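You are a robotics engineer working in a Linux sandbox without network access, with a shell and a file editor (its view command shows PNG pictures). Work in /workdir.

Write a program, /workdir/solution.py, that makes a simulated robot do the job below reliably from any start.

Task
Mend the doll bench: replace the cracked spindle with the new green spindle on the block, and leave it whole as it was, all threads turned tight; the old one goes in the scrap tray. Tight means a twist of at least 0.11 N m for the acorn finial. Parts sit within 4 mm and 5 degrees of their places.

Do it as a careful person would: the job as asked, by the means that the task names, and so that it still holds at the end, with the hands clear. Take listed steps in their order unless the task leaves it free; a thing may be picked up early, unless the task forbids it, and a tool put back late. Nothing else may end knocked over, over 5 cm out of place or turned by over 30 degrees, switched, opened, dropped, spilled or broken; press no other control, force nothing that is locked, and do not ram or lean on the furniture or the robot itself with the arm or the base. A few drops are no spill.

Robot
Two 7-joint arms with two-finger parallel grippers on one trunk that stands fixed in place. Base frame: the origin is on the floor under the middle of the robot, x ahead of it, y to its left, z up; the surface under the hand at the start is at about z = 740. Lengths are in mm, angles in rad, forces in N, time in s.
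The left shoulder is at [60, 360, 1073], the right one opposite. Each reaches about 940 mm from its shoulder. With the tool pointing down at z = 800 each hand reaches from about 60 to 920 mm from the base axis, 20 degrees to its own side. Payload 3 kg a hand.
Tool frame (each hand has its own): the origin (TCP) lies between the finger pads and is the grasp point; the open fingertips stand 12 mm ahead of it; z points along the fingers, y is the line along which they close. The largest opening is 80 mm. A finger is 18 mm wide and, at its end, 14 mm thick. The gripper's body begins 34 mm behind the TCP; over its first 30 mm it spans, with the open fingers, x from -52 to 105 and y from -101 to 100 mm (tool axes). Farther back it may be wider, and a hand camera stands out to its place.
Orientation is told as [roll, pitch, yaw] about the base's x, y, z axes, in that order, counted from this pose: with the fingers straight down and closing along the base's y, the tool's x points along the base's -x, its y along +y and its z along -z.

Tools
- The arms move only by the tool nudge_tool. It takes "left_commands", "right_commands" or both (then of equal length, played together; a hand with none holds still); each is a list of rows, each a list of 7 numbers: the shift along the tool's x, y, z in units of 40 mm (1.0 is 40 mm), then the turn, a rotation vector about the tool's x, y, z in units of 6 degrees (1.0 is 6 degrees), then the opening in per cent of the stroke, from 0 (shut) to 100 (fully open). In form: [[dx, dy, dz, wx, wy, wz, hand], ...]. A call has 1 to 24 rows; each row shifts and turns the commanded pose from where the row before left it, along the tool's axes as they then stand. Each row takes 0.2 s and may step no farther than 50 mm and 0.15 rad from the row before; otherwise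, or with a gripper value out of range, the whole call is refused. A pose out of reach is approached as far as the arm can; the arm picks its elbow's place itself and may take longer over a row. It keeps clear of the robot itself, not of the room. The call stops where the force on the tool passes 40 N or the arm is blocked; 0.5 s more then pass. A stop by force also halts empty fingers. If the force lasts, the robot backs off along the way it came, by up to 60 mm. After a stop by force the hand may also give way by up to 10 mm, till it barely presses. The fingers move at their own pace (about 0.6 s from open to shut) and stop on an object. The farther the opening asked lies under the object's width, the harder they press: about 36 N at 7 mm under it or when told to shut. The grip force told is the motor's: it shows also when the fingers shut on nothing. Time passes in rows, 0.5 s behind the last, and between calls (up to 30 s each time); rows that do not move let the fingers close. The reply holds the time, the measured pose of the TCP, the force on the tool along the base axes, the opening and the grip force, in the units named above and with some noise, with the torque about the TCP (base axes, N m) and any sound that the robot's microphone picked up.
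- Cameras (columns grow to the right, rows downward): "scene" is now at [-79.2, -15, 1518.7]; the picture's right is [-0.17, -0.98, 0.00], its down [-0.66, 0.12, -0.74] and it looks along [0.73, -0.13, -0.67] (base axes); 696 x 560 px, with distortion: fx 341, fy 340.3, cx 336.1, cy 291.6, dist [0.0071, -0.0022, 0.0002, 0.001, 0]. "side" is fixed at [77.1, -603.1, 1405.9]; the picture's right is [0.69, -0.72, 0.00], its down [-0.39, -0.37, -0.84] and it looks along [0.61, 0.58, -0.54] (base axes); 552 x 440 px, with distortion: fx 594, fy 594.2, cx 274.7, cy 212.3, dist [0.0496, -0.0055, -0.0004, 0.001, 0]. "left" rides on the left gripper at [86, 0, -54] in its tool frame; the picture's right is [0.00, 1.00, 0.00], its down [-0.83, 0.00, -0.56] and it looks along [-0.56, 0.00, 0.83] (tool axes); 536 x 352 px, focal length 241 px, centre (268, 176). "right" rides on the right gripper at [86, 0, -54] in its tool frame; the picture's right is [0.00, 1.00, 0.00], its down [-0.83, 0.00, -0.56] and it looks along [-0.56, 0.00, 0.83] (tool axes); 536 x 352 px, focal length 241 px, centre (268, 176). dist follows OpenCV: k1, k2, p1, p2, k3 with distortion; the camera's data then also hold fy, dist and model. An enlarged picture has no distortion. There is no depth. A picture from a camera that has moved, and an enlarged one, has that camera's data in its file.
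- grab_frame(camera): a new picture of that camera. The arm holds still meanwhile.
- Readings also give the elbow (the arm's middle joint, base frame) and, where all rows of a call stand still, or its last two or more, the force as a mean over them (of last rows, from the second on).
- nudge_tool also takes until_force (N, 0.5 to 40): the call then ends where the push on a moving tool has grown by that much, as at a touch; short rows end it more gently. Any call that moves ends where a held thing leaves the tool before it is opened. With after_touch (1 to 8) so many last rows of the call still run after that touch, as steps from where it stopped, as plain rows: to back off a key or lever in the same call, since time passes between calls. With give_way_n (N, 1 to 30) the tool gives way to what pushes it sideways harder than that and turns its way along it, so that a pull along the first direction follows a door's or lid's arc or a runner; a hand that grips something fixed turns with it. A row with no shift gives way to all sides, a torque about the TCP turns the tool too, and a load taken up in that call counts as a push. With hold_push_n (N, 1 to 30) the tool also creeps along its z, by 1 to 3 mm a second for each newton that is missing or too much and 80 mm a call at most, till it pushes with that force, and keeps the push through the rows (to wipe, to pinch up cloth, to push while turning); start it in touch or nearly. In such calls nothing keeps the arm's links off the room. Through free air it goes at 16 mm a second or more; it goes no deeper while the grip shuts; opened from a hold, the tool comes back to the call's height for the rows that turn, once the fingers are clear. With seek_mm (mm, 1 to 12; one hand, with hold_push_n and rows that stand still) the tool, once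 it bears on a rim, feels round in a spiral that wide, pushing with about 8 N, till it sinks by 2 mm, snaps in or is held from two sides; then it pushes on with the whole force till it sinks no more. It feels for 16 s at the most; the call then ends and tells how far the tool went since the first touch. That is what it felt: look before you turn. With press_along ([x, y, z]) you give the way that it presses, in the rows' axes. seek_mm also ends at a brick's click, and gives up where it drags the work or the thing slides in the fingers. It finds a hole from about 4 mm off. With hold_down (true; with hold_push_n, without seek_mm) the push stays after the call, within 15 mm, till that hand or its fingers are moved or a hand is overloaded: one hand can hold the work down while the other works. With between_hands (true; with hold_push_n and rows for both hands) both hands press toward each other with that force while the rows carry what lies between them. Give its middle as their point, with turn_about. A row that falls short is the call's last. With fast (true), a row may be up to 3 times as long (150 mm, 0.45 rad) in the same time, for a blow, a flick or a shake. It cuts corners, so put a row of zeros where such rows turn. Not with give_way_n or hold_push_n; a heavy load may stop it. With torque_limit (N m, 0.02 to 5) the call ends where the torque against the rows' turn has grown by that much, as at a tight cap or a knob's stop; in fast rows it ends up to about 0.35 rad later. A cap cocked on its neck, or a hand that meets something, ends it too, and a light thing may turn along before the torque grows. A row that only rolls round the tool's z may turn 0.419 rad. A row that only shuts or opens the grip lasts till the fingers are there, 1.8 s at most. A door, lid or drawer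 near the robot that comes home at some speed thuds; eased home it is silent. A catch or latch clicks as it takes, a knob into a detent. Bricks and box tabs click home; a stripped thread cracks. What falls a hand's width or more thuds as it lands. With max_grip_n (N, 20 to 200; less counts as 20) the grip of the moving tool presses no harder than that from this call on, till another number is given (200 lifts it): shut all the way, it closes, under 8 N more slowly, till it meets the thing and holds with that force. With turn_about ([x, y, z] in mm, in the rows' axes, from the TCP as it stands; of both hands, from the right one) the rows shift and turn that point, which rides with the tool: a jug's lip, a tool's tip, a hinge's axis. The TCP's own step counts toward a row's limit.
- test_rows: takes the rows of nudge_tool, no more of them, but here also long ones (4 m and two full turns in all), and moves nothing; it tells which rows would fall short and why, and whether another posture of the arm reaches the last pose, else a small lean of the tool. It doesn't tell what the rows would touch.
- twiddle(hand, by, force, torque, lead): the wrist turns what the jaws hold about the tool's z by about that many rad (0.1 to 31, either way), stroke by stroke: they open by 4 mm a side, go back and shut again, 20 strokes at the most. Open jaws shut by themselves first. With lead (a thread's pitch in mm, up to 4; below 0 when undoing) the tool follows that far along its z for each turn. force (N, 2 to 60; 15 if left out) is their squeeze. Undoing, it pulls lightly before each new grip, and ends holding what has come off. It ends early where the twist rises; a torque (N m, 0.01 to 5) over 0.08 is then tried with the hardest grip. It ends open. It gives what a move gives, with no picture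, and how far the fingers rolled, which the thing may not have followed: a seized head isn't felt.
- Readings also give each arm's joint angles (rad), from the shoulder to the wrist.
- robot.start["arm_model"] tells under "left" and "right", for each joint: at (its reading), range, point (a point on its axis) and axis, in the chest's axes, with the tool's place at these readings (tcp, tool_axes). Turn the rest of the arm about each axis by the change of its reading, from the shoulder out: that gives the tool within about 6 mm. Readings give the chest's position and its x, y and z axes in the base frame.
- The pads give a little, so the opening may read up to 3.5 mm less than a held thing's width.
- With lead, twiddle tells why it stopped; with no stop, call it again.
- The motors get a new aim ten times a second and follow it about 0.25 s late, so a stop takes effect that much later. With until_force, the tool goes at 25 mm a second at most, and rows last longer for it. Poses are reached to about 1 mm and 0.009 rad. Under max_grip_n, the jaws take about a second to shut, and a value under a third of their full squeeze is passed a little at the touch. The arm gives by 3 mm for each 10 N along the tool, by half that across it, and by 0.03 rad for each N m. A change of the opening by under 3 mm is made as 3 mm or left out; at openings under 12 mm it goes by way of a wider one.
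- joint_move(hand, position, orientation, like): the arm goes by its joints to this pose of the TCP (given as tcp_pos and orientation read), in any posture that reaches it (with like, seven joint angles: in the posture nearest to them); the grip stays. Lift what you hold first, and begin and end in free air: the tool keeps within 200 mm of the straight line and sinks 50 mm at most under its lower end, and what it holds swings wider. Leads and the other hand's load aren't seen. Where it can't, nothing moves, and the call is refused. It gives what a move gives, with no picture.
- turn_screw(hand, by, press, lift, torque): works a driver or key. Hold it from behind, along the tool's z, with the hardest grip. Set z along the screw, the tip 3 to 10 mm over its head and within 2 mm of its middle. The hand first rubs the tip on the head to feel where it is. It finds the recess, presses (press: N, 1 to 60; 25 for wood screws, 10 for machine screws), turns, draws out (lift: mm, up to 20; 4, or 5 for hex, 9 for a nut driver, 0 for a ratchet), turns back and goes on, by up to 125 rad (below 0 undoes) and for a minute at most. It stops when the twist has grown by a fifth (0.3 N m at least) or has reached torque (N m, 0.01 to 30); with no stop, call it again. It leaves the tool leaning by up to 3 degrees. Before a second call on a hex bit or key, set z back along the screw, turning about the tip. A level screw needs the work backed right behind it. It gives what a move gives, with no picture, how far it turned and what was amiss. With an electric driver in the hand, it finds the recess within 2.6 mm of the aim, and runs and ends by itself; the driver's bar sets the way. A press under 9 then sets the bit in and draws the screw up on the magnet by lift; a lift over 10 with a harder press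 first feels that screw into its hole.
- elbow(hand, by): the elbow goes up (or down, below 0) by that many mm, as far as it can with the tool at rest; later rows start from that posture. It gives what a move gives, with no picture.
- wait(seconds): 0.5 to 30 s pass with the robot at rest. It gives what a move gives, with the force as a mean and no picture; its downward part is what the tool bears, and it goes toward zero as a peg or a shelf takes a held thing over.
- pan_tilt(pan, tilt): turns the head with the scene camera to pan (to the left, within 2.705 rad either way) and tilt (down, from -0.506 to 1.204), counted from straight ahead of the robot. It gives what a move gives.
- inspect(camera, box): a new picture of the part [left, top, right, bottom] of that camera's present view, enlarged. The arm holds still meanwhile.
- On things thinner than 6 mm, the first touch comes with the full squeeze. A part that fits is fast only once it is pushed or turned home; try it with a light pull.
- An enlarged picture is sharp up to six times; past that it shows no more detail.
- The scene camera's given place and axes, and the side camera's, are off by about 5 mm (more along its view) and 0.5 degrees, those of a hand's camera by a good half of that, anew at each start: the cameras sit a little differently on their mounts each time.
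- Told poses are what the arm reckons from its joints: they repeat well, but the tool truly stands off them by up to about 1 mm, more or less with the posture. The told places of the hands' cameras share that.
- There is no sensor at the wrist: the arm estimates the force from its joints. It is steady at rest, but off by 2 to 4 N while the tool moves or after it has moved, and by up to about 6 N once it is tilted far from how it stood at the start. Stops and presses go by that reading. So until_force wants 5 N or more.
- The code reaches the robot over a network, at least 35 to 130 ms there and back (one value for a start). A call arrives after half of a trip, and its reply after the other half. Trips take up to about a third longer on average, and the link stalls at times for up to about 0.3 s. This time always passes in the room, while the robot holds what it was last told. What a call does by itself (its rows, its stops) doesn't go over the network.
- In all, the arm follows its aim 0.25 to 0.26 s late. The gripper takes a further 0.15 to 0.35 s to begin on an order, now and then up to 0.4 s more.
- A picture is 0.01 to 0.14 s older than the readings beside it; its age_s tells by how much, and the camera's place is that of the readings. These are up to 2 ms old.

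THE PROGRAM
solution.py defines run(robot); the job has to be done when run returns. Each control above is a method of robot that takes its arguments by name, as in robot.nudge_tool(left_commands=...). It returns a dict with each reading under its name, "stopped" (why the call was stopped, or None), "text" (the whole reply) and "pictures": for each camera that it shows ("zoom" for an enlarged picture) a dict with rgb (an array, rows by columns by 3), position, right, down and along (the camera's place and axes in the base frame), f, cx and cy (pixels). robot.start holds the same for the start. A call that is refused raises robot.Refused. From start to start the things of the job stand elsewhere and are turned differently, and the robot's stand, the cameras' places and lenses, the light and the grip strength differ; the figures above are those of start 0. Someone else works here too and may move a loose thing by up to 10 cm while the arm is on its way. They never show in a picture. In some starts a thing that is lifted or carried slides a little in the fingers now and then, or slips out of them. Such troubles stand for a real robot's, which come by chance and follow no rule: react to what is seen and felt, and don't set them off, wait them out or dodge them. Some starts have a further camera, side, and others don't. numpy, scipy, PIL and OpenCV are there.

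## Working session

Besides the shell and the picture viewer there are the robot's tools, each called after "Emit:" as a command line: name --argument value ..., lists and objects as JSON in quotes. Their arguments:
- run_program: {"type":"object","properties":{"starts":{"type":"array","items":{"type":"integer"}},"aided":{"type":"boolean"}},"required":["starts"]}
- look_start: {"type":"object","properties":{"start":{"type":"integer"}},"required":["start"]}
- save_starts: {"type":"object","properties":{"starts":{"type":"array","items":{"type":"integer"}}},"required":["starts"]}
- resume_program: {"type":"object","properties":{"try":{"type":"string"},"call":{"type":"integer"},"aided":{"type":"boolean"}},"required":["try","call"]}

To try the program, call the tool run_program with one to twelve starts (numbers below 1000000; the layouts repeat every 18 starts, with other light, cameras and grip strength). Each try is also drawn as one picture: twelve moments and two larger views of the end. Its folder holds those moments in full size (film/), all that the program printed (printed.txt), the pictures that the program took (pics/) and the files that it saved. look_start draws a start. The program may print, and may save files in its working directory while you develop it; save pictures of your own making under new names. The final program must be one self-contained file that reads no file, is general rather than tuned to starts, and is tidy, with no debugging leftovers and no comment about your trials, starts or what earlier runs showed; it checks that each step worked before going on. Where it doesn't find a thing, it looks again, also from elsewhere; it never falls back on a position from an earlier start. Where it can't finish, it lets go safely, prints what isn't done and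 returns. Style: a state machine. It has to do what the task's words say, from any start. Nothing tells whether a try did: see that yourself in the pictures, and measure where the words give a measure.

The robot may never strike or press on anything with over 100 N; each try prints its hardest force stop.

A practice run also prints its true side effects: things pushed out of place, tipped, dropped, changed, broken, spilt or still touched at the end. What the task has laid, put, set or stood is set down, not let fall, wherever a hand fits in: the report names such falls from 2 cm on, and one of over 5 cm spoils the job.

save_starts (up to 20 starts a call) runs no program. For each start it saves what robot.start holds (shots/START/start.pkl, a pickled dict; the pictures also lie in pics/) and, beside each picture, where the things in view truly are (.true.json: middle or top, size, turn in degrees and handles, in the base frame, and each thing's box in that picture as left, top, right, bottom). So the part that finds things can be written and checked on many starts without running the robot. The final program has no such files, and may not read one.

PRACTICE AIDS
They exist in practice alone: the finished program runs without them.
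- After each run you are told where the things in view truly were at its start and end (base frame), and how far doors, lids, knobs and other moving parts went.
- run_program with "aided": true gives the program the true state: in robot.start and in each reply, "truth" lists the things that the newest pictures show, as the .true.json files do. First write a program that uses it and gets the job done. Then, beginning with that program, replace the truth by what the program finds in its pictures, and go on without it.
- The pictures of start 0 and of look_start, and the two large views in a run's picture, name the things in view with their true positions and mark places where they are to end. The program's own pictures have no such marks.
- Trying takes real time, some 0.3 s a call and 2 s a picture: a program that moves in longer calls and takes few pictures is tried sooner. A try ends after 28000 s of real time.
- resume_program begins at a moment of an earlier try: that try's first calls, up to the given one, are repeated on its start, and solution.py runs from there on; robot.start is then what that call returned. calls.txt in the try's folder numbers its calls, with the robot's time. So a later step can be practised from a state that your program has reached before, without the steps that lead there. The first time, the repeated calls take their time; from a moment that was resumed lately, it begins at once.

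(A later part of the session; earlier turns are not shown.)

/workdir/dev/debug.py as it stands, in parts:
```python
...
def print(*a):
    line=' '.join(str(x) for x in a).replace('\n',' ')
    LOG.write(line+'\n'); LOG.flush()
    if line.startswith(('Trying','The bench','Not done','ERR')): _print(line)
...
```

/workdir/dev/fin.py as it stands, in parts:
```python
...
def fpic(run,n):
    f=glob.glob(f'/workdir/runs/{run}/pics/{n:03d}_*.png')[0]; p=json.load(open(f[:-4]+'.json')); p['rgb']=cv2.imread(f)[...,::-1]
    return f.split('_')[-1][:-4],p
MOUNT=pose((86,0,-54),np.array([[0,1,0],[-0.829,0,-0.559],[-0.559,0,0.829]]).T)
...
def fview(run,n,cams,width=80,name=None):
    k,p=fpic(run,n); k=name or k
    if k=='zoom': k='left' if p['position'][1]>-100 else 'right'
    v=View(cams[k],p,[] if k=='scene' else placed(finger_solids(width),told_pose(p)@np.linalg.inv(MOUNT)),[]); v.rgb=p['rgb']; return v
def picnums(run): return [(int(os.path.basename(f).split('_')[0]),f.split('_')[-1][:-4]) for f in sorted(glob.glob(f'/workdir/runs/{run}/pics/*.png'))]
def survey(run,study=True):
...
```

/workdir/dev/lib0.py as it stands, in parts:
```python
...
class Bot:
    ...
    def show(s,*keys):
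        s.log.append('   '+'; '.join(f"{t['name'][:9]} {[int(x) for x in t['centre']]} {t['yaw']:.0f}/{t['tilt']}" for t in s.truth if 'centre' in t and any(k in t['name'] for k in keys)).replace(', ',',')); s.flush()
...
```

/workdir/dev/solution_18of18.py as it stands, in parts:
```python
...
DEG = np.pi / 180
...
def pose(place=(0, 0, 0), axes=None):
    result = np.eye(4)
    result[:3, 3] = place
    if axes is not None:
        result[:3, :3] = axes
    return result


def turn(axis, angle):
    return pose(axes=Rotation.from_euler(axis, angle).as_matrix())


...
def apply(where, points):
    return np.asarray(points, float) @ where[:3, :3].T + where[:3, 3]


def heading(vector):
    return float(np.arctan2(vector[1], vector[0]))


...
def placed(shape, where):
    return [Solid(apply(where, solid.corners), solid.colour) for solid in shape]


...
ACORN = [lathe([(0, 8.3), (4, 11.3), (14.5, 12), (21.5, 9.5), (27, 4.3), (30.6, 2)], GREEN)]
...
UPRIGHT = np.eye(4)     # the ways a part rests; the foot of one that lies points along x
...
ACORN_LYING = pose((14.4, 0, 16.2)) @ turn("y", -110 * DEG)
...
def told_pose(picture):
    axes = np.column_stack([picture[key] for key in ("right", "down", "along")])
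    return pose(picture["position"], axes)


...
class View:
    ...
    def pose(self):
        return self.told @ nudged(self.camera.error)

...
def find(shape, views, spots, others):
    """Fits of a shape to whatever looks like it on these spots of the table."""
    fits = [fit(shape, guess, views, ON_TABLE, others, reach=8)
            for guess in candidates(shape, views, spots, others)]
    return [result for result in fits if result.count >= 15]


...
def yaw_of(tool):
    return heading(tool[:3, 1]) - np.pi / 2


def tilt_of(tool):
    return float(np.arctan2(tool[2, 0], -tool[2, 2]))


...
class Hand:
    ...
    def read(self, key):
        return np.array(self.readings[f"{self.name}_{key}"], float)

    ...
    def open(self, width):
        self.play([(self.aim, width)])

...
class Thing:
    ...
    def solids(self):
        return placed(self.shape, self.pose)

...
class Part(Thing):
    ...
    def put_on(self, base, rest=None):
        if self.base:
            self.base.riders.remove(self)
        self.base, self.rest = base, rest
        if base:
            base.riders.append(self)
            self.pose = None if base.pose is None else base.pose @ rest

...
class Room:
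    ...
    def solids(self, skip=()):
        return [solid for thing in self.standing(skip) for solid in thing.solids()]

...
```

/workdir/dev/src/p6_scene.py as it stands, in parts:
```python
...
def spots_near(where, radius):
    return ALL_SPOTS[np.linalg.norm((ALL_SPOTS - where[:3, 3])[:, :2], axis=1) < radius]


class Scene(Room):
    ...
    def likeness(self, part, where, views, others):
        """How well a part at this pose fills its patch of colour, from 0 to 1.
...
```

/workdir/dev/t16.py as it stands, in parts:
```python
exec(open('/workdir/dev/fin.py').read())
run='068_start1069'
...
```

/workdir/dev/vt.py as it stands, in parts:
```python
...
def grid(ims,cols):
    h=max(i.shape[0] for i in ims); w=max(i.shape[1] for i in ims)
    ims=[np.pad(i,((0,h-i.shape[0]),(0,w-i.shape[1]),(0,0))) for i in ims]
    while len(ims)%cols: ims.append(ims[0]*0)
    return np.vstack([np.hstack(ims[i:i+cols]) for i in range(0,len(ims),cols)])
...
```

View /workdir/pics/show.png

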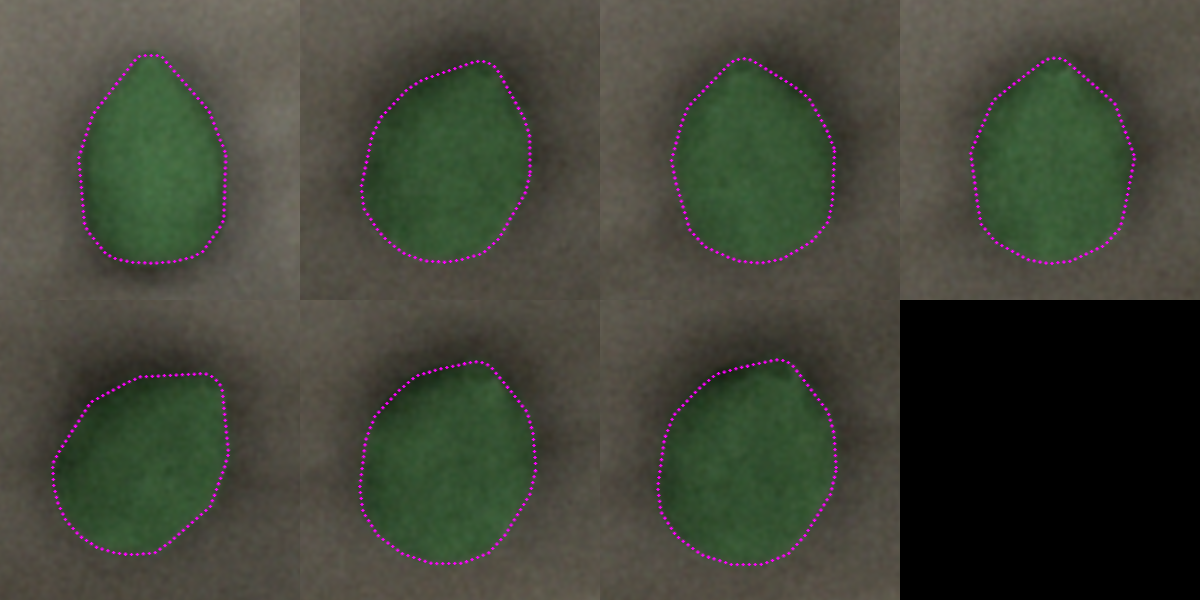

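```bash
cd /workdir && for r in 066_start1043 067_start1057 068_start1068; do echo $r; cut -c1-170 runs/$r/printed.txt; done; cat > dev/t17.py <<'E'
exec(open('/workdir/dev/fin.py').read())
import sys
run=sys.argv[1]; lo=int(sys.argv[2]); hi=int(sys.argv[3])
ims=[]
for n,k in picnums(run):
    if lo<=n<=hi and k in('left','right'):
        _,p=fpic(run,n); T=told_pose(p)@np.linalg.inv(MOUNT)
        if T[2,3]<900:
            print(n,k,T[:3,3].round(),'yaw',round(yaw_of(T)/DEG),'tilt',round(tilt_of(T)/DEG))
            im=cv2.resize(np.ascontiguousarray(p['rgb'][60:330,133:403,::-1]),(250,250)); cv2.putText(im,str(n),(5,18),0,0.6,(0,0,255),2); ims.append(im)
cv2.imwrite('/workdir/pics/show.png',grid(ims[:25],5))
E
python3 dev/t17.py 068_start1068 300 900
```

```text
066_start1043
Trying to take off the finials, the crest board and the rail: the right hand was stopped: stopped in row 7 (right hand): the held thing left the tool; the commanded pose 
Trying to take off the finials, the crest board and the rail: the bench isn't where it was.
Trying to fit the new spindle, the rail, the crest board and the finials: the finial doesn't stand as it was left.
Trying to fetch a part that has gone astray: the finial stands after all.
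The bench is mended.
067_start1057
Trying to take off the finials, the crest board and the rail: the right hand was stopped: stopped in row 8 (right hand): the held thing left the tool; the commanded pose 
Trying to fetch a part that has gone astray: the finial lies after all.
Trying to take off the finials, the crest board and the rail: the bench isn't where it was.
Trying to lay the cracked spindle in the tray: the left hand was stopped: stopped in row 5 (left hand): the held thing left the tool; the commanded pose is now the measur
The bench is mended.
068_start1068
Trying to fit the new spindle, the rail, the crest board and the finials: the right hand was stopped: stopped in row 6 (right hand): the held thing left the tool; the com
Trying to fetch a part that has gone astray: the right hand can't get at the finial.
Trying to fetch a part that has gone astray: the right hand can't get at the finial.
Trying to fetch a part that has gone astray: the right hand was stopped: stopped in row 2 (right hand): the force on the tool passed its limit at 57 N (the readings are f
Trying to fetch a part that has gone astray: the finial lies after all.
Trying to fetch a part that has gone astray: the finial lies after all.
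Trying to fetch a part that has gone astray: the finial lies after all.
Trying to fetch a part that has gone astray: the finial doesn't stand as it was left.
The bench is mended.
307 right [ 520. -540.  822.] yaw 90 tilt 0
332 right [ 601. -579.  817.] yaw -190 tilt 0
369 right [ 659. -467.  816.] yaw 31 tilt -28
382 right [ 659. -467.  818.] yaw -137 tilt 30
405 right [ 660. -468.  818.] yaw 30 tilt -28
420 right [ 660. -467.  817.] yaw -138 tilt 30
443 right [ 660. -469.  817.] yaw 33 tilt -28
458 right [ 659. -467.  817.] yaw -135 tilt 30
461 right [ 659. -468.  817.] yaw -122 tilt 15
463 right [ 659. -468.  816.] yaw -126 tilt 15
483 right [ 658. -467.  818.] yaw 34 tilt -28
496 right [ 660. -468.  818.] yaw -136 tilt 30
499 right [ 661. -467.  816.] yaw -122 tilt 15
501 right [ 661. -467.  816.] yaw -128 tilt 15
507 right [ 580. -539.  788.] yaw -30 tilt 46
512 right [ 580. -539.  819.] yaw -30 tilt 46
526 right [ 571. -526.  814.] yaw -4 tilt 0
531 right [ 579. -540.  788.] yaw -30 tilt 46
536 right [ 579. -540.  820.] yaw -30 tilt 46
548 right [ 575. -541.  816.] yaw -21 tilt -14
550 right [ 574. -538.  815.] yaw -30 tilt 0
555 right [ 580. -540.  788.] yaw -30 tilt 46
560 right [ 580. -539.  819.] yaw -30 tilt 46
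577 right [ 572. -527.  818.] yaw -223 tilt 55
589 right [ 561. -540.  787.] yaw -210 tilt -29
594 right [ 561. -540.  819.] yaw -210 tilt -29
626 right [ 593. -586.  818.] yaw 39 tilt 55
628 right [ 595. -584.  818.] yaw 37 tilt 55
643 right [ 601. -579.  786.] yaw -210 tilt -29
648 right [ 601. -579.  818.] yaw -210 tilt -29
650 right [ 604. -580.  817.] yaw -210 tilt 0
679 right [ 759. -582.  818.] yaw 50 tilt 0
```

View /workdir/pics/show.png

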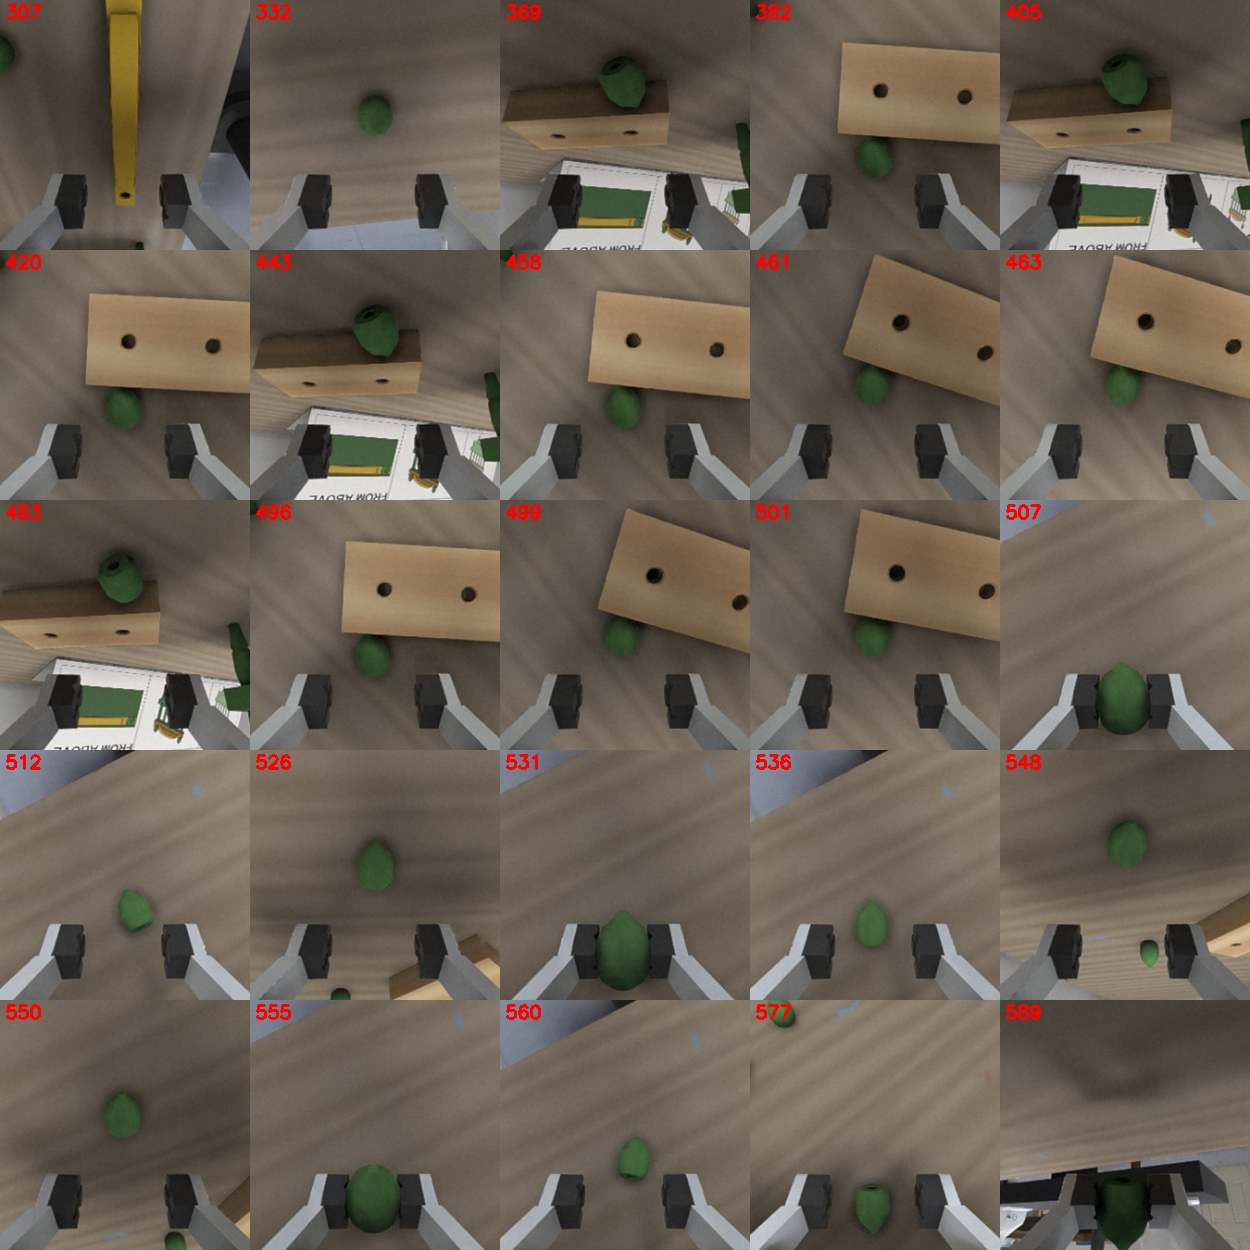

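```bash
cd /workdir && python3 dev/t17.py 068_start1068 590 660 >/dev/null; cp pics/show.png /tmp/a.png; python3 dev/t17.py 068_start1069 320 372; cp pics/show.png /tmp/b.png;  python3 dev/t17.py 067_start1057 100 200; cp pics/show.png /tmp/c.png; python3 -c "
import cv2,numpy as np
ims=[cv2.imread(f'/tmp/{x}.png') for x in 'abc']
cv2.imwrite('/workdir/pics/show.png',cv2.resize(np.vstack(ims),None,fx=0.8,fy=0.8))"; cat dev/src/p3_arms.py | sed -n 1,45p
```

```text
326 right [ 801. -559.  818.] yaw -180 tilt 0
355 right [ 808. -653.  816.] yaw -244 tilt 15
357 right [ 809. -652.  816.] yaw -245 tilt 15
359 right [ 809. -652.  816.] yaw -246 tilt 15
366 right [ 579. -520.  787.] yaw -30 tilt 46
371 right [ 578. -520.  819.] yaw -30 tilt 46
123 right [761. -79. 816.] yaw -82 tilt 55
126 right [763. -80. 817.] yaw -78 tilt 55
134 right [ 619. -359.  787.] yaw -30 tilt 46
141 right [ 619. -359.  819.] yaw -30 tilt 46
163 right [ 631. -358.  817.] yaw -204 tilt 54
166 right [ 632. -357.  818.] yaw -208 tilt 55
180 right [ 640. -420.  787.] yaw -180 tilt -29
185 right [ 640. -419.  819.] yaw -180 tilt -29
189 right [ 640. -419.  818.] yaw -180 tilt -29


# ---------------------------------------------------------------------------------- arms

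HAND_BALLS = np.array(      # x, y, z and radius, in the tool frame
    [(0, y, z, 23) for y in np.linspace(-81, 81, 7) for z in (-55, -90)]
    + [(-35, 0, -64, 23), (88, 0, -65, 22), (58, 0, -85, 15), (35, 0, -100, 15),
       (0, 0, -135, 52), (0, 0, -165, 70), (0, 0, -215, 52), (0, 0, -265, 52)], float)


def tool_pose(place, yaw, tilt=0.0, cant=0.0):
    """Fingers down; at yaw 0 the camera looks along x. A tilt lifts it, a cant its left side."""
    return pose(place, Rotation.from_euler("ZXY", (yaw, cant, np.pi + tilt)).as_matrix())


def yaw_of(tool):
    return heading(tool[:3, 1]) - np.pi / 2


def tilt_of(tool):
    return float(np.arctan2(tool[2, 0], -tool[2, 2]))


def cant_of(tool):
    return float(np.arctan2(tool[2, 1], np.linalg.norm(tool[:2, 1])))


def finger_balls(width):
    finger = [(x, y, 10, 3) for x in (-7, 7) for y in (2, 12)]
    finger += [(0, 7, 2, 9), (0, 10, -10, 11), (0, 15, -24, 13)]
    return np.array([(x, side * (width / 2 + y), z, radius) for side in (-1, 1)
                     for x, y, z, radius in finger])


class Arm:
    """One arm's kinematics, and balls that stand for its body."""

    def __init__(self, model, chest):
        self.at, self.limits = np.array(model["at"]), np.array(model["range"])
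        self.points = apply(chest, model["point"])
        self.axes = np.array(model["axis"]) @ chest[:3, :3].T
        self.axes /= np.linalg.norm(self.axes, axis=1, keepdims=True)
        self.tool = chest @ pose(model["tcp"], np.array(model["tool_axes"]).T)
        self.shoulder = self.points[0]
        self.sign = np.sign(self.axes[0, 2])
```

View /workdir/pics/show.png

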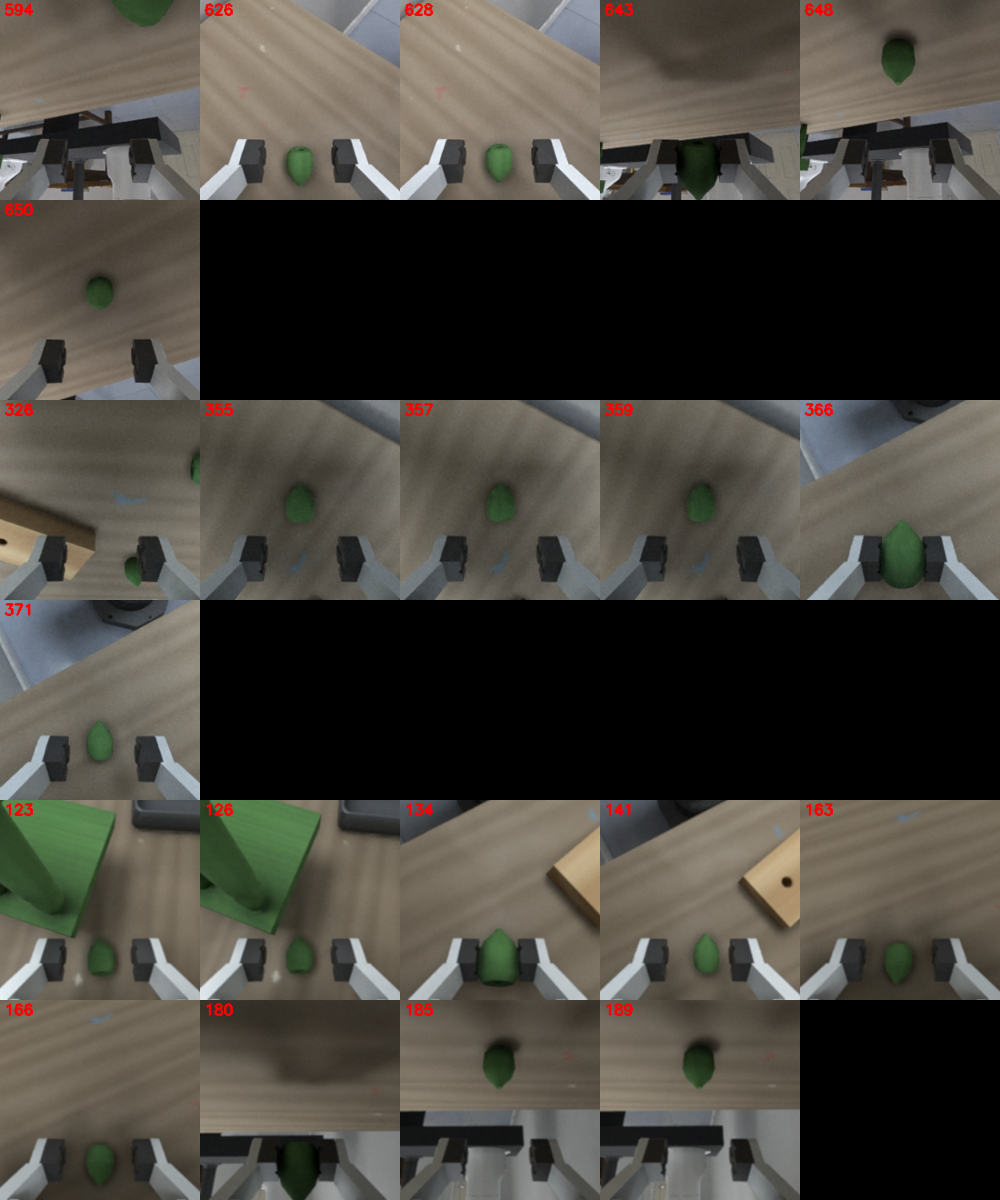

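```bash
cd /workdir && cat > dev/t18.py <<'E'
exec(open('/workdir/dev/fin.py').read())
R=turn('y',-85*DEG); c=apply(R,ACORN[0].corners); print(-c[:,2].min())
BELLY=pose((14.8,0,11.1))@R
G={'068_start1069':[((808,-652),(355,359)),((574,-519),(371,385,387,389,399,411,437))],
   '068_start1068':[((601,-579),(332,)),((660,-467),(369,382,443,461,463,483,501)),((572,-528),(512,526)),((575,-539),(536,548,550)),((573,-528),(560,577)),((594,-585),(626,628)),((604,-580),(648,650))],
   '067_start1057':[((762,-80),(123,126)),((630,-358),(141,163,166)),((640,-419),(185,189))]}
for run,groups in G.items():
    sc,views,cams=survey(run); sc.new.put_on(None); sc.new.pose=None
    f=sc.finials[0]; f.put_on(None); sc.finials[1].put_on(None); sc.finials[1].pose=None
    others=sc.stand.solids()
    for xy,ns in groups:
        vs=[fview(run,n,cams,40) for n in ns]; f.pose=pose((*xy,740)); spots=spots_near(f.pose,30)
        for nm,use in [*zip(ns,[[v] for v in vs]),('all',vs)]:
            line=f'{run[-4:]} {nm}'
            for tag,rests in (('up',[UPRIGHT]),('tip',[turn('z',a*DEG)@ACORN_LYING for a in range(0,360,45)]),('belly',[turn('z',a*DEG)@BELLY for a in range(0,360,45)])):
                rs=[(sc.likeness(f,r.pose@rest,use,others),r.support,r.pose@rest) for rest in rests for r in find(placed(ACORN,rest),use,spots,others)]
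                if rs:
                    l,s,w=max(rs,key=lambda x:0.7*x[0]+0.3*x[1]); line+=f' | {tag} {0.7*l+0.3*s:.2f} ({l:.2f} {s:.2f}) {heading(w[:3,2])/DEG:4.0f}'
            print(line,flush=True)
E
time python3 dev/t18.py
```

```text
11.020947118330458
1069 355 | up 0.66 (0.78 0.40)   90 | tip 0.95 (0.93 1.00)  -65 | belly 0.91 (0.92 0.88)  -65
1069 359 | up 0.67 (0.78 0.43)  122 | tip 0.96 (0.94 1.00)  -66 | belly 0.91 (0.92 0.89)  -66
1069 all | up 0.67 (0.78 0.41)  101 | tip 0.95 (0.93 1.00)  -66 | belly 0.92 (0.92 0.90)  -66
1069 371 | up 0.64 (0.72 0.46)  164 | tip 0.91 (0.93 0.87)  152 | belly 0.98 (0.97 1.00)  152
1069 385 | up 0.81 (0.88 0.67) -100 | tip 0.89 (0.93 0.77)  144 | belly 0.98 (0.97 1.00)  152
1069 387 | up 0.87 (0.89 0.81)  -32 | tip 0.89 (0.93 0.79)  151 | belly 0.98 (0.98 1.00)  152
1069 389 | up 0.90 (0.90 0.89)  -31 | tip 0.89 (0.93 0.79)  151 | belly 0.97 (0.96 1.00)  152
1069 399 | up 0.66 (0.80 0.34)  -80 | tip 0.93 (0.94 0.89)  142 | belly 0.97 (0.96 1.00)  151
1069 411 | up 0.86 (0.91 0.72) -142 | tip 0.84 (0.89 0.74)  -25 | belly 0.98 (0.97 1.00)  152
1069 437 | up 0.83 (0.90 0.65) -141 | tip 0.88 (0.90 0.83)  -28 | belly 0.98 (0.97 1.00)  152
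1069 all | up 0.80 (0.87 0.66)  -85 | tip 0.89 (0.92 0.81)  149 | belly 0.98 (0.96 1.00)  152
1068 332 | up 0.99 (0.98 1.00)  154 | tip 0.97 (0.96 1.00)  172 | belly 0.89 (0.91 0.85)  -11
1068 all | up 0.99 (0.98 1.00)  154 | tip 0.97 (0.96 1.00)  172 | belly 0.89 (0.91 0.85)  -11
1068 369 | up 0.12 (0.00 0.39)  144 | tip 0.78 (0.84 0.66)   42 | belly 0.76 (0.81 0.66) -129
1068 382 | up 0.75 (0.83 0.57) -172 | tip 0.91 (0.94 0.86) -125 | belly 0.93 (0.96 0.86)   59
1068 443 | up 0.03 (0.00 0.11)  157 | tip 0.71 (0.72 0.69) -123 | belly 0.75 (0.80 0.63) -128
1068 461 | up 0.93 (0.93 0.93) -123 | tip 0.97 (0.96 1.00) -122 | belly 0.87 (0.90 0.80) -128
1068 463 | up 0.90 (0.92 0.84) -138 | tip 0.97 (0.96 1.00) -123 | belly 0.91 (0.96 0.78)   56
1068 483 | up 0.52 (0.63 0.27)  175 | tip 0.75 (0.74 0.77) -122 | belly 0.85 (0.84 0.87) -130
1068 501 | up 0.87 (0.91 0.79) -143 | tip 0.94 (0.95 0.93) -125 | belly 0.88 (0.91 0.83) -128
1068 all | up 0.15 (0.00 0.51)  170 | tip 0.83 (0.85 0.79) -123 | belly 0.88 (0.90 0.81)   55
1068 512 | up 0.65 (0.78 0.35)  159 | tip 0.99 (0.99 1.00)  173 | belly 0.98 (0.97 1.00)  174
1068 526 | up 0.71 (0.83 0.42)   -7 | tip 0.98 (0.97 1.00)  173 | belly 0.85 (0.89 0.74)  169
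1068 all | up 0.71 (0.81 0.47)   -1 | tip 0.98 (0.98 1.00)  173 | belly 0.91 (0.92 0.88)  171
1068 536 | up 0.66 (0.73 0.48)  174 | tip 0.97 (0.96 1.00)  151 | belly 0.98 (0.98 1.00)  150
1068 548 | up 0.86 (0.90 0.78) -148 | tip 0.87 (0.91 0.79)  -27 | belly 0.99 (0.98 1.00)  150
1068 550 | up 0.88 (0.90 0.84)  -36 | tip 0.90 (0.94 0.82)  150 | belly 0.98 (0.97 1.00)  151
1068 all | up 0.80 (0.86 0.68)  -69 | tip 0.90 (0.92 0.84)  151 | belly 0.98 (0.97 1.00)  150
1068 560 | up 0.75 (0.78 0.68) -156 | tip 0.99 (0.98 1.00)  138 | belly 0.97 (0.96 1.00)  139
1068 577 | up 0.71 (0.75 0.61) -100 | tip 0.98 (0.97 1.00)  138 | belly 0.97 (0.95 1.00)  139
1068 all | up 0.71 (0.76 0.58) -170 | tip 0.92 (0.93 0.90)  138 | belly 0.93 (0.93 0.91)  139
1068 626 | up 0.70 (0.77 0.56) -167 | tip 0.88 (0.93 0.75)   45 | belly 0.94 (0.94 0.94)   35
1068 628 | up 0.74 (0.78 0.65) -165 | tip 0.99 (0.98 1.00)   37 | belly 0.93 (0.94 0.88)   34
1068 all | up 0.71 (0.77 0.58) -169 | tip 0.80 (0.85 0.68) -141 | belly 0.94 (0.94 0.92)   35
1068 648 | up 0.98 (0.97 1.00)   58 | tip 0.87 (0.90 0.80)  -31 | belly 0.85 (0.90 0.75)  154
1068 650 | up 0.98 (0.97 1.00)  160 | tip 0.97 (0.96 1.00)  149 | belly 0.88 (0.90 0.82)  -35
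1068 all | up 0.98 (0.97 1.00)  119 | tip 0.84 (0.89 0.73)  150 | belly 0.87 (0.89 0.80)  -30
1057 123 | up 0.76 (0.80 0.67)  109 | tip 0.75 (0.84 0.54)  -66 | belly 0.74 (0.83 0.51)  -62
1057 126 | up 0.76 (0.80 0.65)   80 | tip 0.78 (0.85 0.61)  -71 | belly 0.75 (0.83 0.59)  -71
1057 all | up 0.75 (0.79 0.64)   82 | tip 0.77 (0.85 0.59)  -67 | belly 0.74 (0.84 0.52)  -63
1057 141 | up 0.65 (0.75 0.43)   18 | tip 0.93 (0.94 0.91)  151 | belly 0.98 (0.96 1.00)  152
1057 163 | up 0.63 (0.75 0.36)  -52 | tip 0.93 (0.93 0.92)  152 | belly 0.98 (0.97 1.00)  152
1057 166 | up 0.66 (0.76 0.44)  -49 | tip 0.96 (0.95 1.00)  151 | belly 0.98 (0.97 1.00)  152
1057 all | up 0.65 (0.74 0.43)  -38 | tip 0.88 (0.92 0.78)  152 | belly 0.93 (0.94 0.89)  151
1057 185 | up 0.97 (0.96 1.00)  109 | tip 0.87 (0.89 0.81)   -1 | belly 0.83 (0.88 0.71) -177
1057 189 | up 0.97 (0.96 1.00)  100 | tip 0.85 (0.90 0.75)   -4 | belly 0.82 (0.88 0.69) -176
1057 all | up 0.97 (0.95 1.00)   93 | tip 0.86 (0.89 0.78)   -1 | belly 0.82 (0.88 0.70) -177
real	0m38.419s
user	0m36.405s
sys	0m1.135s
```

```bash
cd /workdir && grep -n -A4 "def has_lost_load" dev/src/p4_hand.py; grep -n "lying\|LYING" dev/src/*.py dev/fake.py dev/drop.py dev/x8.py | cut -c1-170; cat dev/sub.py; cat dev/x8.py dev/drop.py
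```

```text
52:    def has_lost_load(self):
53-        return self.load is not None and self.width < self.load.width - 4
54-
55-    def call(self, control, /, **arguments):
56-        reply = getattr(self.robot, control)(**arguments)
dev/src/p1_shapes.py:147:LYING = pose((SPINDLE_LENGTH / 2, 0, 7.6)) @ turn("y", -91.8 * DEG)
dev/src/p1_shapes.py:148:ACORN_LYING = pose((14.4, 0, 16.2)) @ turn("y", -110 * DEG)
dev/src/p1_shapes.py:149:CREST_LYING = pose((0, 20, 9)) @ turn("x", 90 * DEG)
dev/src/p5_room.py:81:    def lying(self):
dev/src/p5_room.py:82:        return LYING if self.shape is SPINDLE else ACORN_LYING if self.round else CREST_LYING
dev/src/p5_room.py:94:        to_part = UPRIGHT if stands(rest) else np.linalg.inv(self.lying())
dev/src/p5_room.py:102:        to_part = UPRIGHT if stands(rest) else np.linalg.inv(self.lying())
dev/src/p5_room.py:122:            return self.lying(), self.lying() @ grasp
dev/src/p5_room.py:127:            return [UPRIGHT] + [turn("z", a * DEG) @ ACORN_LYING for a in range(0, 360, 45)]
dev/src/p5_room.py:128:        return [UPRIGHT] + [LYING] * (self.shape is SPINDLE) + [CREST_LYING] * (self.shape is CREST)
dev/src/p7_plans.py:8:LYING_GRASPS = [np.linalg.inv(LYING) @ tool_pose((-28, 0, 13 + 0.1 * tilt), yaw, tilt * DEG)
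dev/src/p7_plans.py:34:    spindle = middle @ LYING
dev/src/p7_plans.py:263:        """This hand's grasps on a lying spindle that leave most room at the tray, and that room."""
dev/src/p7_plans.py:264:        rooms = [self.tray_laying(hand, np.linalg.inv(grasp), True)[1] for grasp in LYING_GRASPS]
dev/src/p7_plans.py:266:        return [grasp for grasp, room in zip(LYING_GRASPS, rooms) if room > most - 5], most
def sub(p,*pairs):
    import glob
    p=glob.glob('/workdir/dev/src/'+p+'*.py')[0]; s=open(p).read()
    for a,b in zip(pairs[::2],pairs[1::2]):
        assert s.count(a)==1,(s.count(a),a)
        s=s.replace(a,b)
    open(p,'w').write(s)
def between(p,start,end,new):
    import glob
    p=glob.glob('/workdir/dev/src/'+p+'*.py')[0]; s=open(p).read()
    a=s.index(start); b=s.index(end,a+1) if end else len(s)
    open(p,'w').write(s[:a]+new+s[b:])

DROPS=[('new','build',0.25,2)]
_park=Job.park
def park(self,hand):
    if hand.load is self.scene.crest and not DBG.get('laid'):
        DBG['laid']=1
        where=self.plan.parking_pose(hand); tool=where@hand.load.set_down(hand.grip)[1]
        self.scene.travel(hand,raised(tool,70))
        hand.move(tool_pose(tool[:3,3]+UP*62,yaw_of(tool),0,40*DEG*np.sign((tool[:3,3]-self.bench.pose[:3,3])@tool[:3,1])*-1),15)
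        hand.open(70); hand.move(raised(tool,90)); hand.shut()
        print('ODD forced drop crest'); raise Setback('dropped')
    return _park(self,hand)
Job.park=park

_travel=Room.travel
def travel(self,hand,goal,opening=None):
    key=hand.load and (hand.load.name.split()[0],DBG['job'].state.name.lower())
    d=next((d for d in DROPS if d[:2]==key),None)
    if not d: return _travel(self,hand,goal,opening)
    DROPS.remove(d); way=self.way(hand,goal,opening)
    path=sum((hand.arm.between(a,b,30,0.14) for a,b in zip(way,way[1:]) if max(gap(a,b))>0.01),[])
    k=max(1,int(len(path)*d[2])); path+=path[-1:]*8
    hand.play([(p,0.0) for p in path[:k]]+[(p,hand.load.width+10) for p in path[k:k+d[3]]]+[(path[k+d[3]-1],hand.load.width+10)]*3); hand.shut()
    print('ODD forced drop',key,hand.pose[:3,3]); raise Setback('dropped')
Room.travel=travel
def EXPERIMENT(job):
    DBG['job']=job; job.run()

_travel=Room.travel
def travel(self,hand,goal,opening=None):
    key=hand.load and (hand.load.name.split()[0],DBG['job'].state.name.lower())
    d=next((d for d in DROPS if d[:2]==key),None)
    if not d: return _travel(self,hand,goal,opening)
    DROPS.remove(d); way=self.way(hand,goal,opening)
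    path=sum((hand.arm.between(a,b,30,0.14) for a,b in zip(way,way[1:]) if max(gap(a,b))>0.01),[])
    k=max(1,int(len(path)*d[2])); path+=path[-1:]*8
    hand.play([(p,0.0) for p in path[:k]]+[(p,hand.load.width+10) for p in path[k:k+d[3]]]+[(path[k+d[3]-1],hand.load.width+10)]*3); hand.shut()
    print('ODD forced drop',key,hand.pose[:3,3]); raise Setback('dropped')
Room.travel=travel
def EXPERIMENT(job):
    DBG['job']=job; job.run()
```

```bash
cd /workdir && sed -n 1,149p dev/src/p4_hand.py
```

```text
# --------------------------------------------------------------------------------- hands

RATED_GRIP = 36.0
PAD_MIDDLE = np.array([0.0, 0.0, 3.5])


class Setback(Exception):
    """A step went wrong in a way that a fresh look and another try may mend."""


class Cramped(Setback):
    """A hand has no room for its next step."""


class Astray(Setback):
    """A loose part doesn't stand as it was left."""

    def __init__(self, part):
        super().__init__(f"the {part.name} doesn't stand as it was left")
        self.part = part


class Hand:
    """One arm with its gripper and camera. It is moved on from the pose it was last told."""

    def __init__(self, robot, name, readings):
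        self.robot, self.name, self.readings = robot, name, readings
        chest = pose(readings["chest position"], np.array(readings["chest axes"]).T)
        self.arm = Arm(readings["arm_model"][name], chest)
        self.side = np.sign(self.arm.shoulder[1])
        self.camera = Camera(name, readings["pictures"][name], self.pose)
        self.aim = self.pose
        self.opening = min(self.width, 80.0)
        self.hardest = RATED_GRIP
        self.load = None        # the part held,
        self.grip = None        # and its pose in the tool frame

    def read(self, key):
        return np.array(self.readings[f"{self.name}_{key}"], float)

    @property
    def pose(self):
        axes = Rotation.from_euler("xyz", self.read("orientation")).as_matrix()
        return pose(self.read("tcp_pos"), axes * (-1, 1, -1))

    @property
    def width(self):
        return float(self.read("gripper_width"))

    def has_lost_load(self):
        return self.load is not None and self.width < self.load.width - 4

    def call(self, control, /, **arguments):
        reply = getattr(self.robot, control)(**arguments)
        self.readings.update(reply)
        return reply

    def play(self, steps, **options):
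        """One row for each (pose, opening); returns why the rows were stopped, if they were."""
        for first in range(0, len(steps), 24):
            rows = []
            for goal, self.opening in steps[first:first + 24]:
                step = np.linalg.inv(self.aim) @ goal
                turning = Rotation.from_matrix(step[:3, :3]).as_rotvec(degrees=True)
                row = [*step[:3, 3] / 40, *turning / 6, self.opening / 0.8]
                rows.append(np.round(row, 7).tolist())
                self.aim = goal
            reply = self.call("nudge_tool", **{f"{self.name}_commands": rows}, **options)
            stop = reply["stopped"] or ("out of reach" if "out of reach" in reply["text"] else None)
            if stop or "hold_push_n" in options:
                self.aim = self.pose
            if stop:
                return stop
        return None

    def follow(self, path, opening=None, **options):
        opening = self.opening if opening is None else opening
        return self.play([(where, opening) for where in path + path[-1:]], **options)

    def reach(self, goal, step=20.0, **options):
        """A straight move that may end at a touch."""
        return self.follow(self.arm.between(self.aim, goal, step, step * 0.006), **options)

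    def go(self, path, opening=None):
        """A move through free air, which has to arrive."""
        stop = self.follow(path, opening)
        shift, angle = gap(self.pose, path[-1])
        if not stop and (shift > 1.3 or angle > 0.013):
            self.aim = self.pose
            stop = self.reach(path[-1], 10)
        if stop:
            raise Setback(f"the {self.name} hand was stopped: {stop}")

    def move(self, goal, step=20.0, opening=None):
        self.go(self.arm.between(self.aim, goal, step, min(step * 0.006, 0.14)), opening)

    def lift_elbow(self):
        """Brings the elbow back up if it has drifted aside, as all clearances count on that."""
        joints = np.vstack([self.read("joint angles"), self.arm.solve(self.aim[None])[0]])
        now, wanted = self.arm.chain(joints)[0][:, 3]
        if np.linalg.norm(wanted - now) > 45:
            self.call("elbow", hand=self.name, by=float(abs(wanted[2] - now[2]) + 12))

    def open(self, width):
        self.play([(self.aim, width)])

    def shut(self, force=None):
        """Grips with about this force, or else as hard as it can."""
        limit = force * RATED_GRIP / self.hardest if force else 200
        self.play([(self.aim, 0.0)] * 2, max_grip_n=limit)
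        if not force:
            self.hardest = max(float(self.read("finger_force")), 20.0)

    def roll(self, start, angle):
        """Poses that turn the hand from the start about its own line, anticlockwise from above."""
        count = int(abs(angle) / 0.41) + 1
        return [start @ turn("z", -angle * i / count) for i in range(1, count + 1)]

    def push(self, force, line=None, **options):
        """Presses straight down with this force, on the plumb line through a pose if given."""
        where = self.aim if line is None else at_height(line, self.aim[2, 3])
        along = [float(x) for x in -where[2, :3]]
        steps = [(where, self.opening)] * 3
        return self.play(steps, hold_push_n=force, press_along=along, **options)

    def sink(self, goal, force):
        """Goes down in short steps till it is at the goal or meets this force."""
        free = self.read("wrist_force")[2]
        for where in self.arm.between(self.aim, goal, 4, 0.1):
            stop = self.follow([where])
            if stop:
                raise Setback(f"the {self.name} hand was stopped: {stop}")
            if self.read("wrist_force")[2] - free > force:
                return

    def resting_force(self):
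        """The upward force on the tool, at rest."""
        self.call("wait", seconds=0.5)
        return float(self.read("wrist_force")[2])

    def balls(self, joints, tools, opening=None):
        extra = finger_balls(self.width if opening is None else opening)
        return self.arm.balls(joints, tools, extra)

    def balls_now(self):
        middles, radii = self.balls(self.read("joint angles")[None], self.pose[None])
        return middles[0], radii
```

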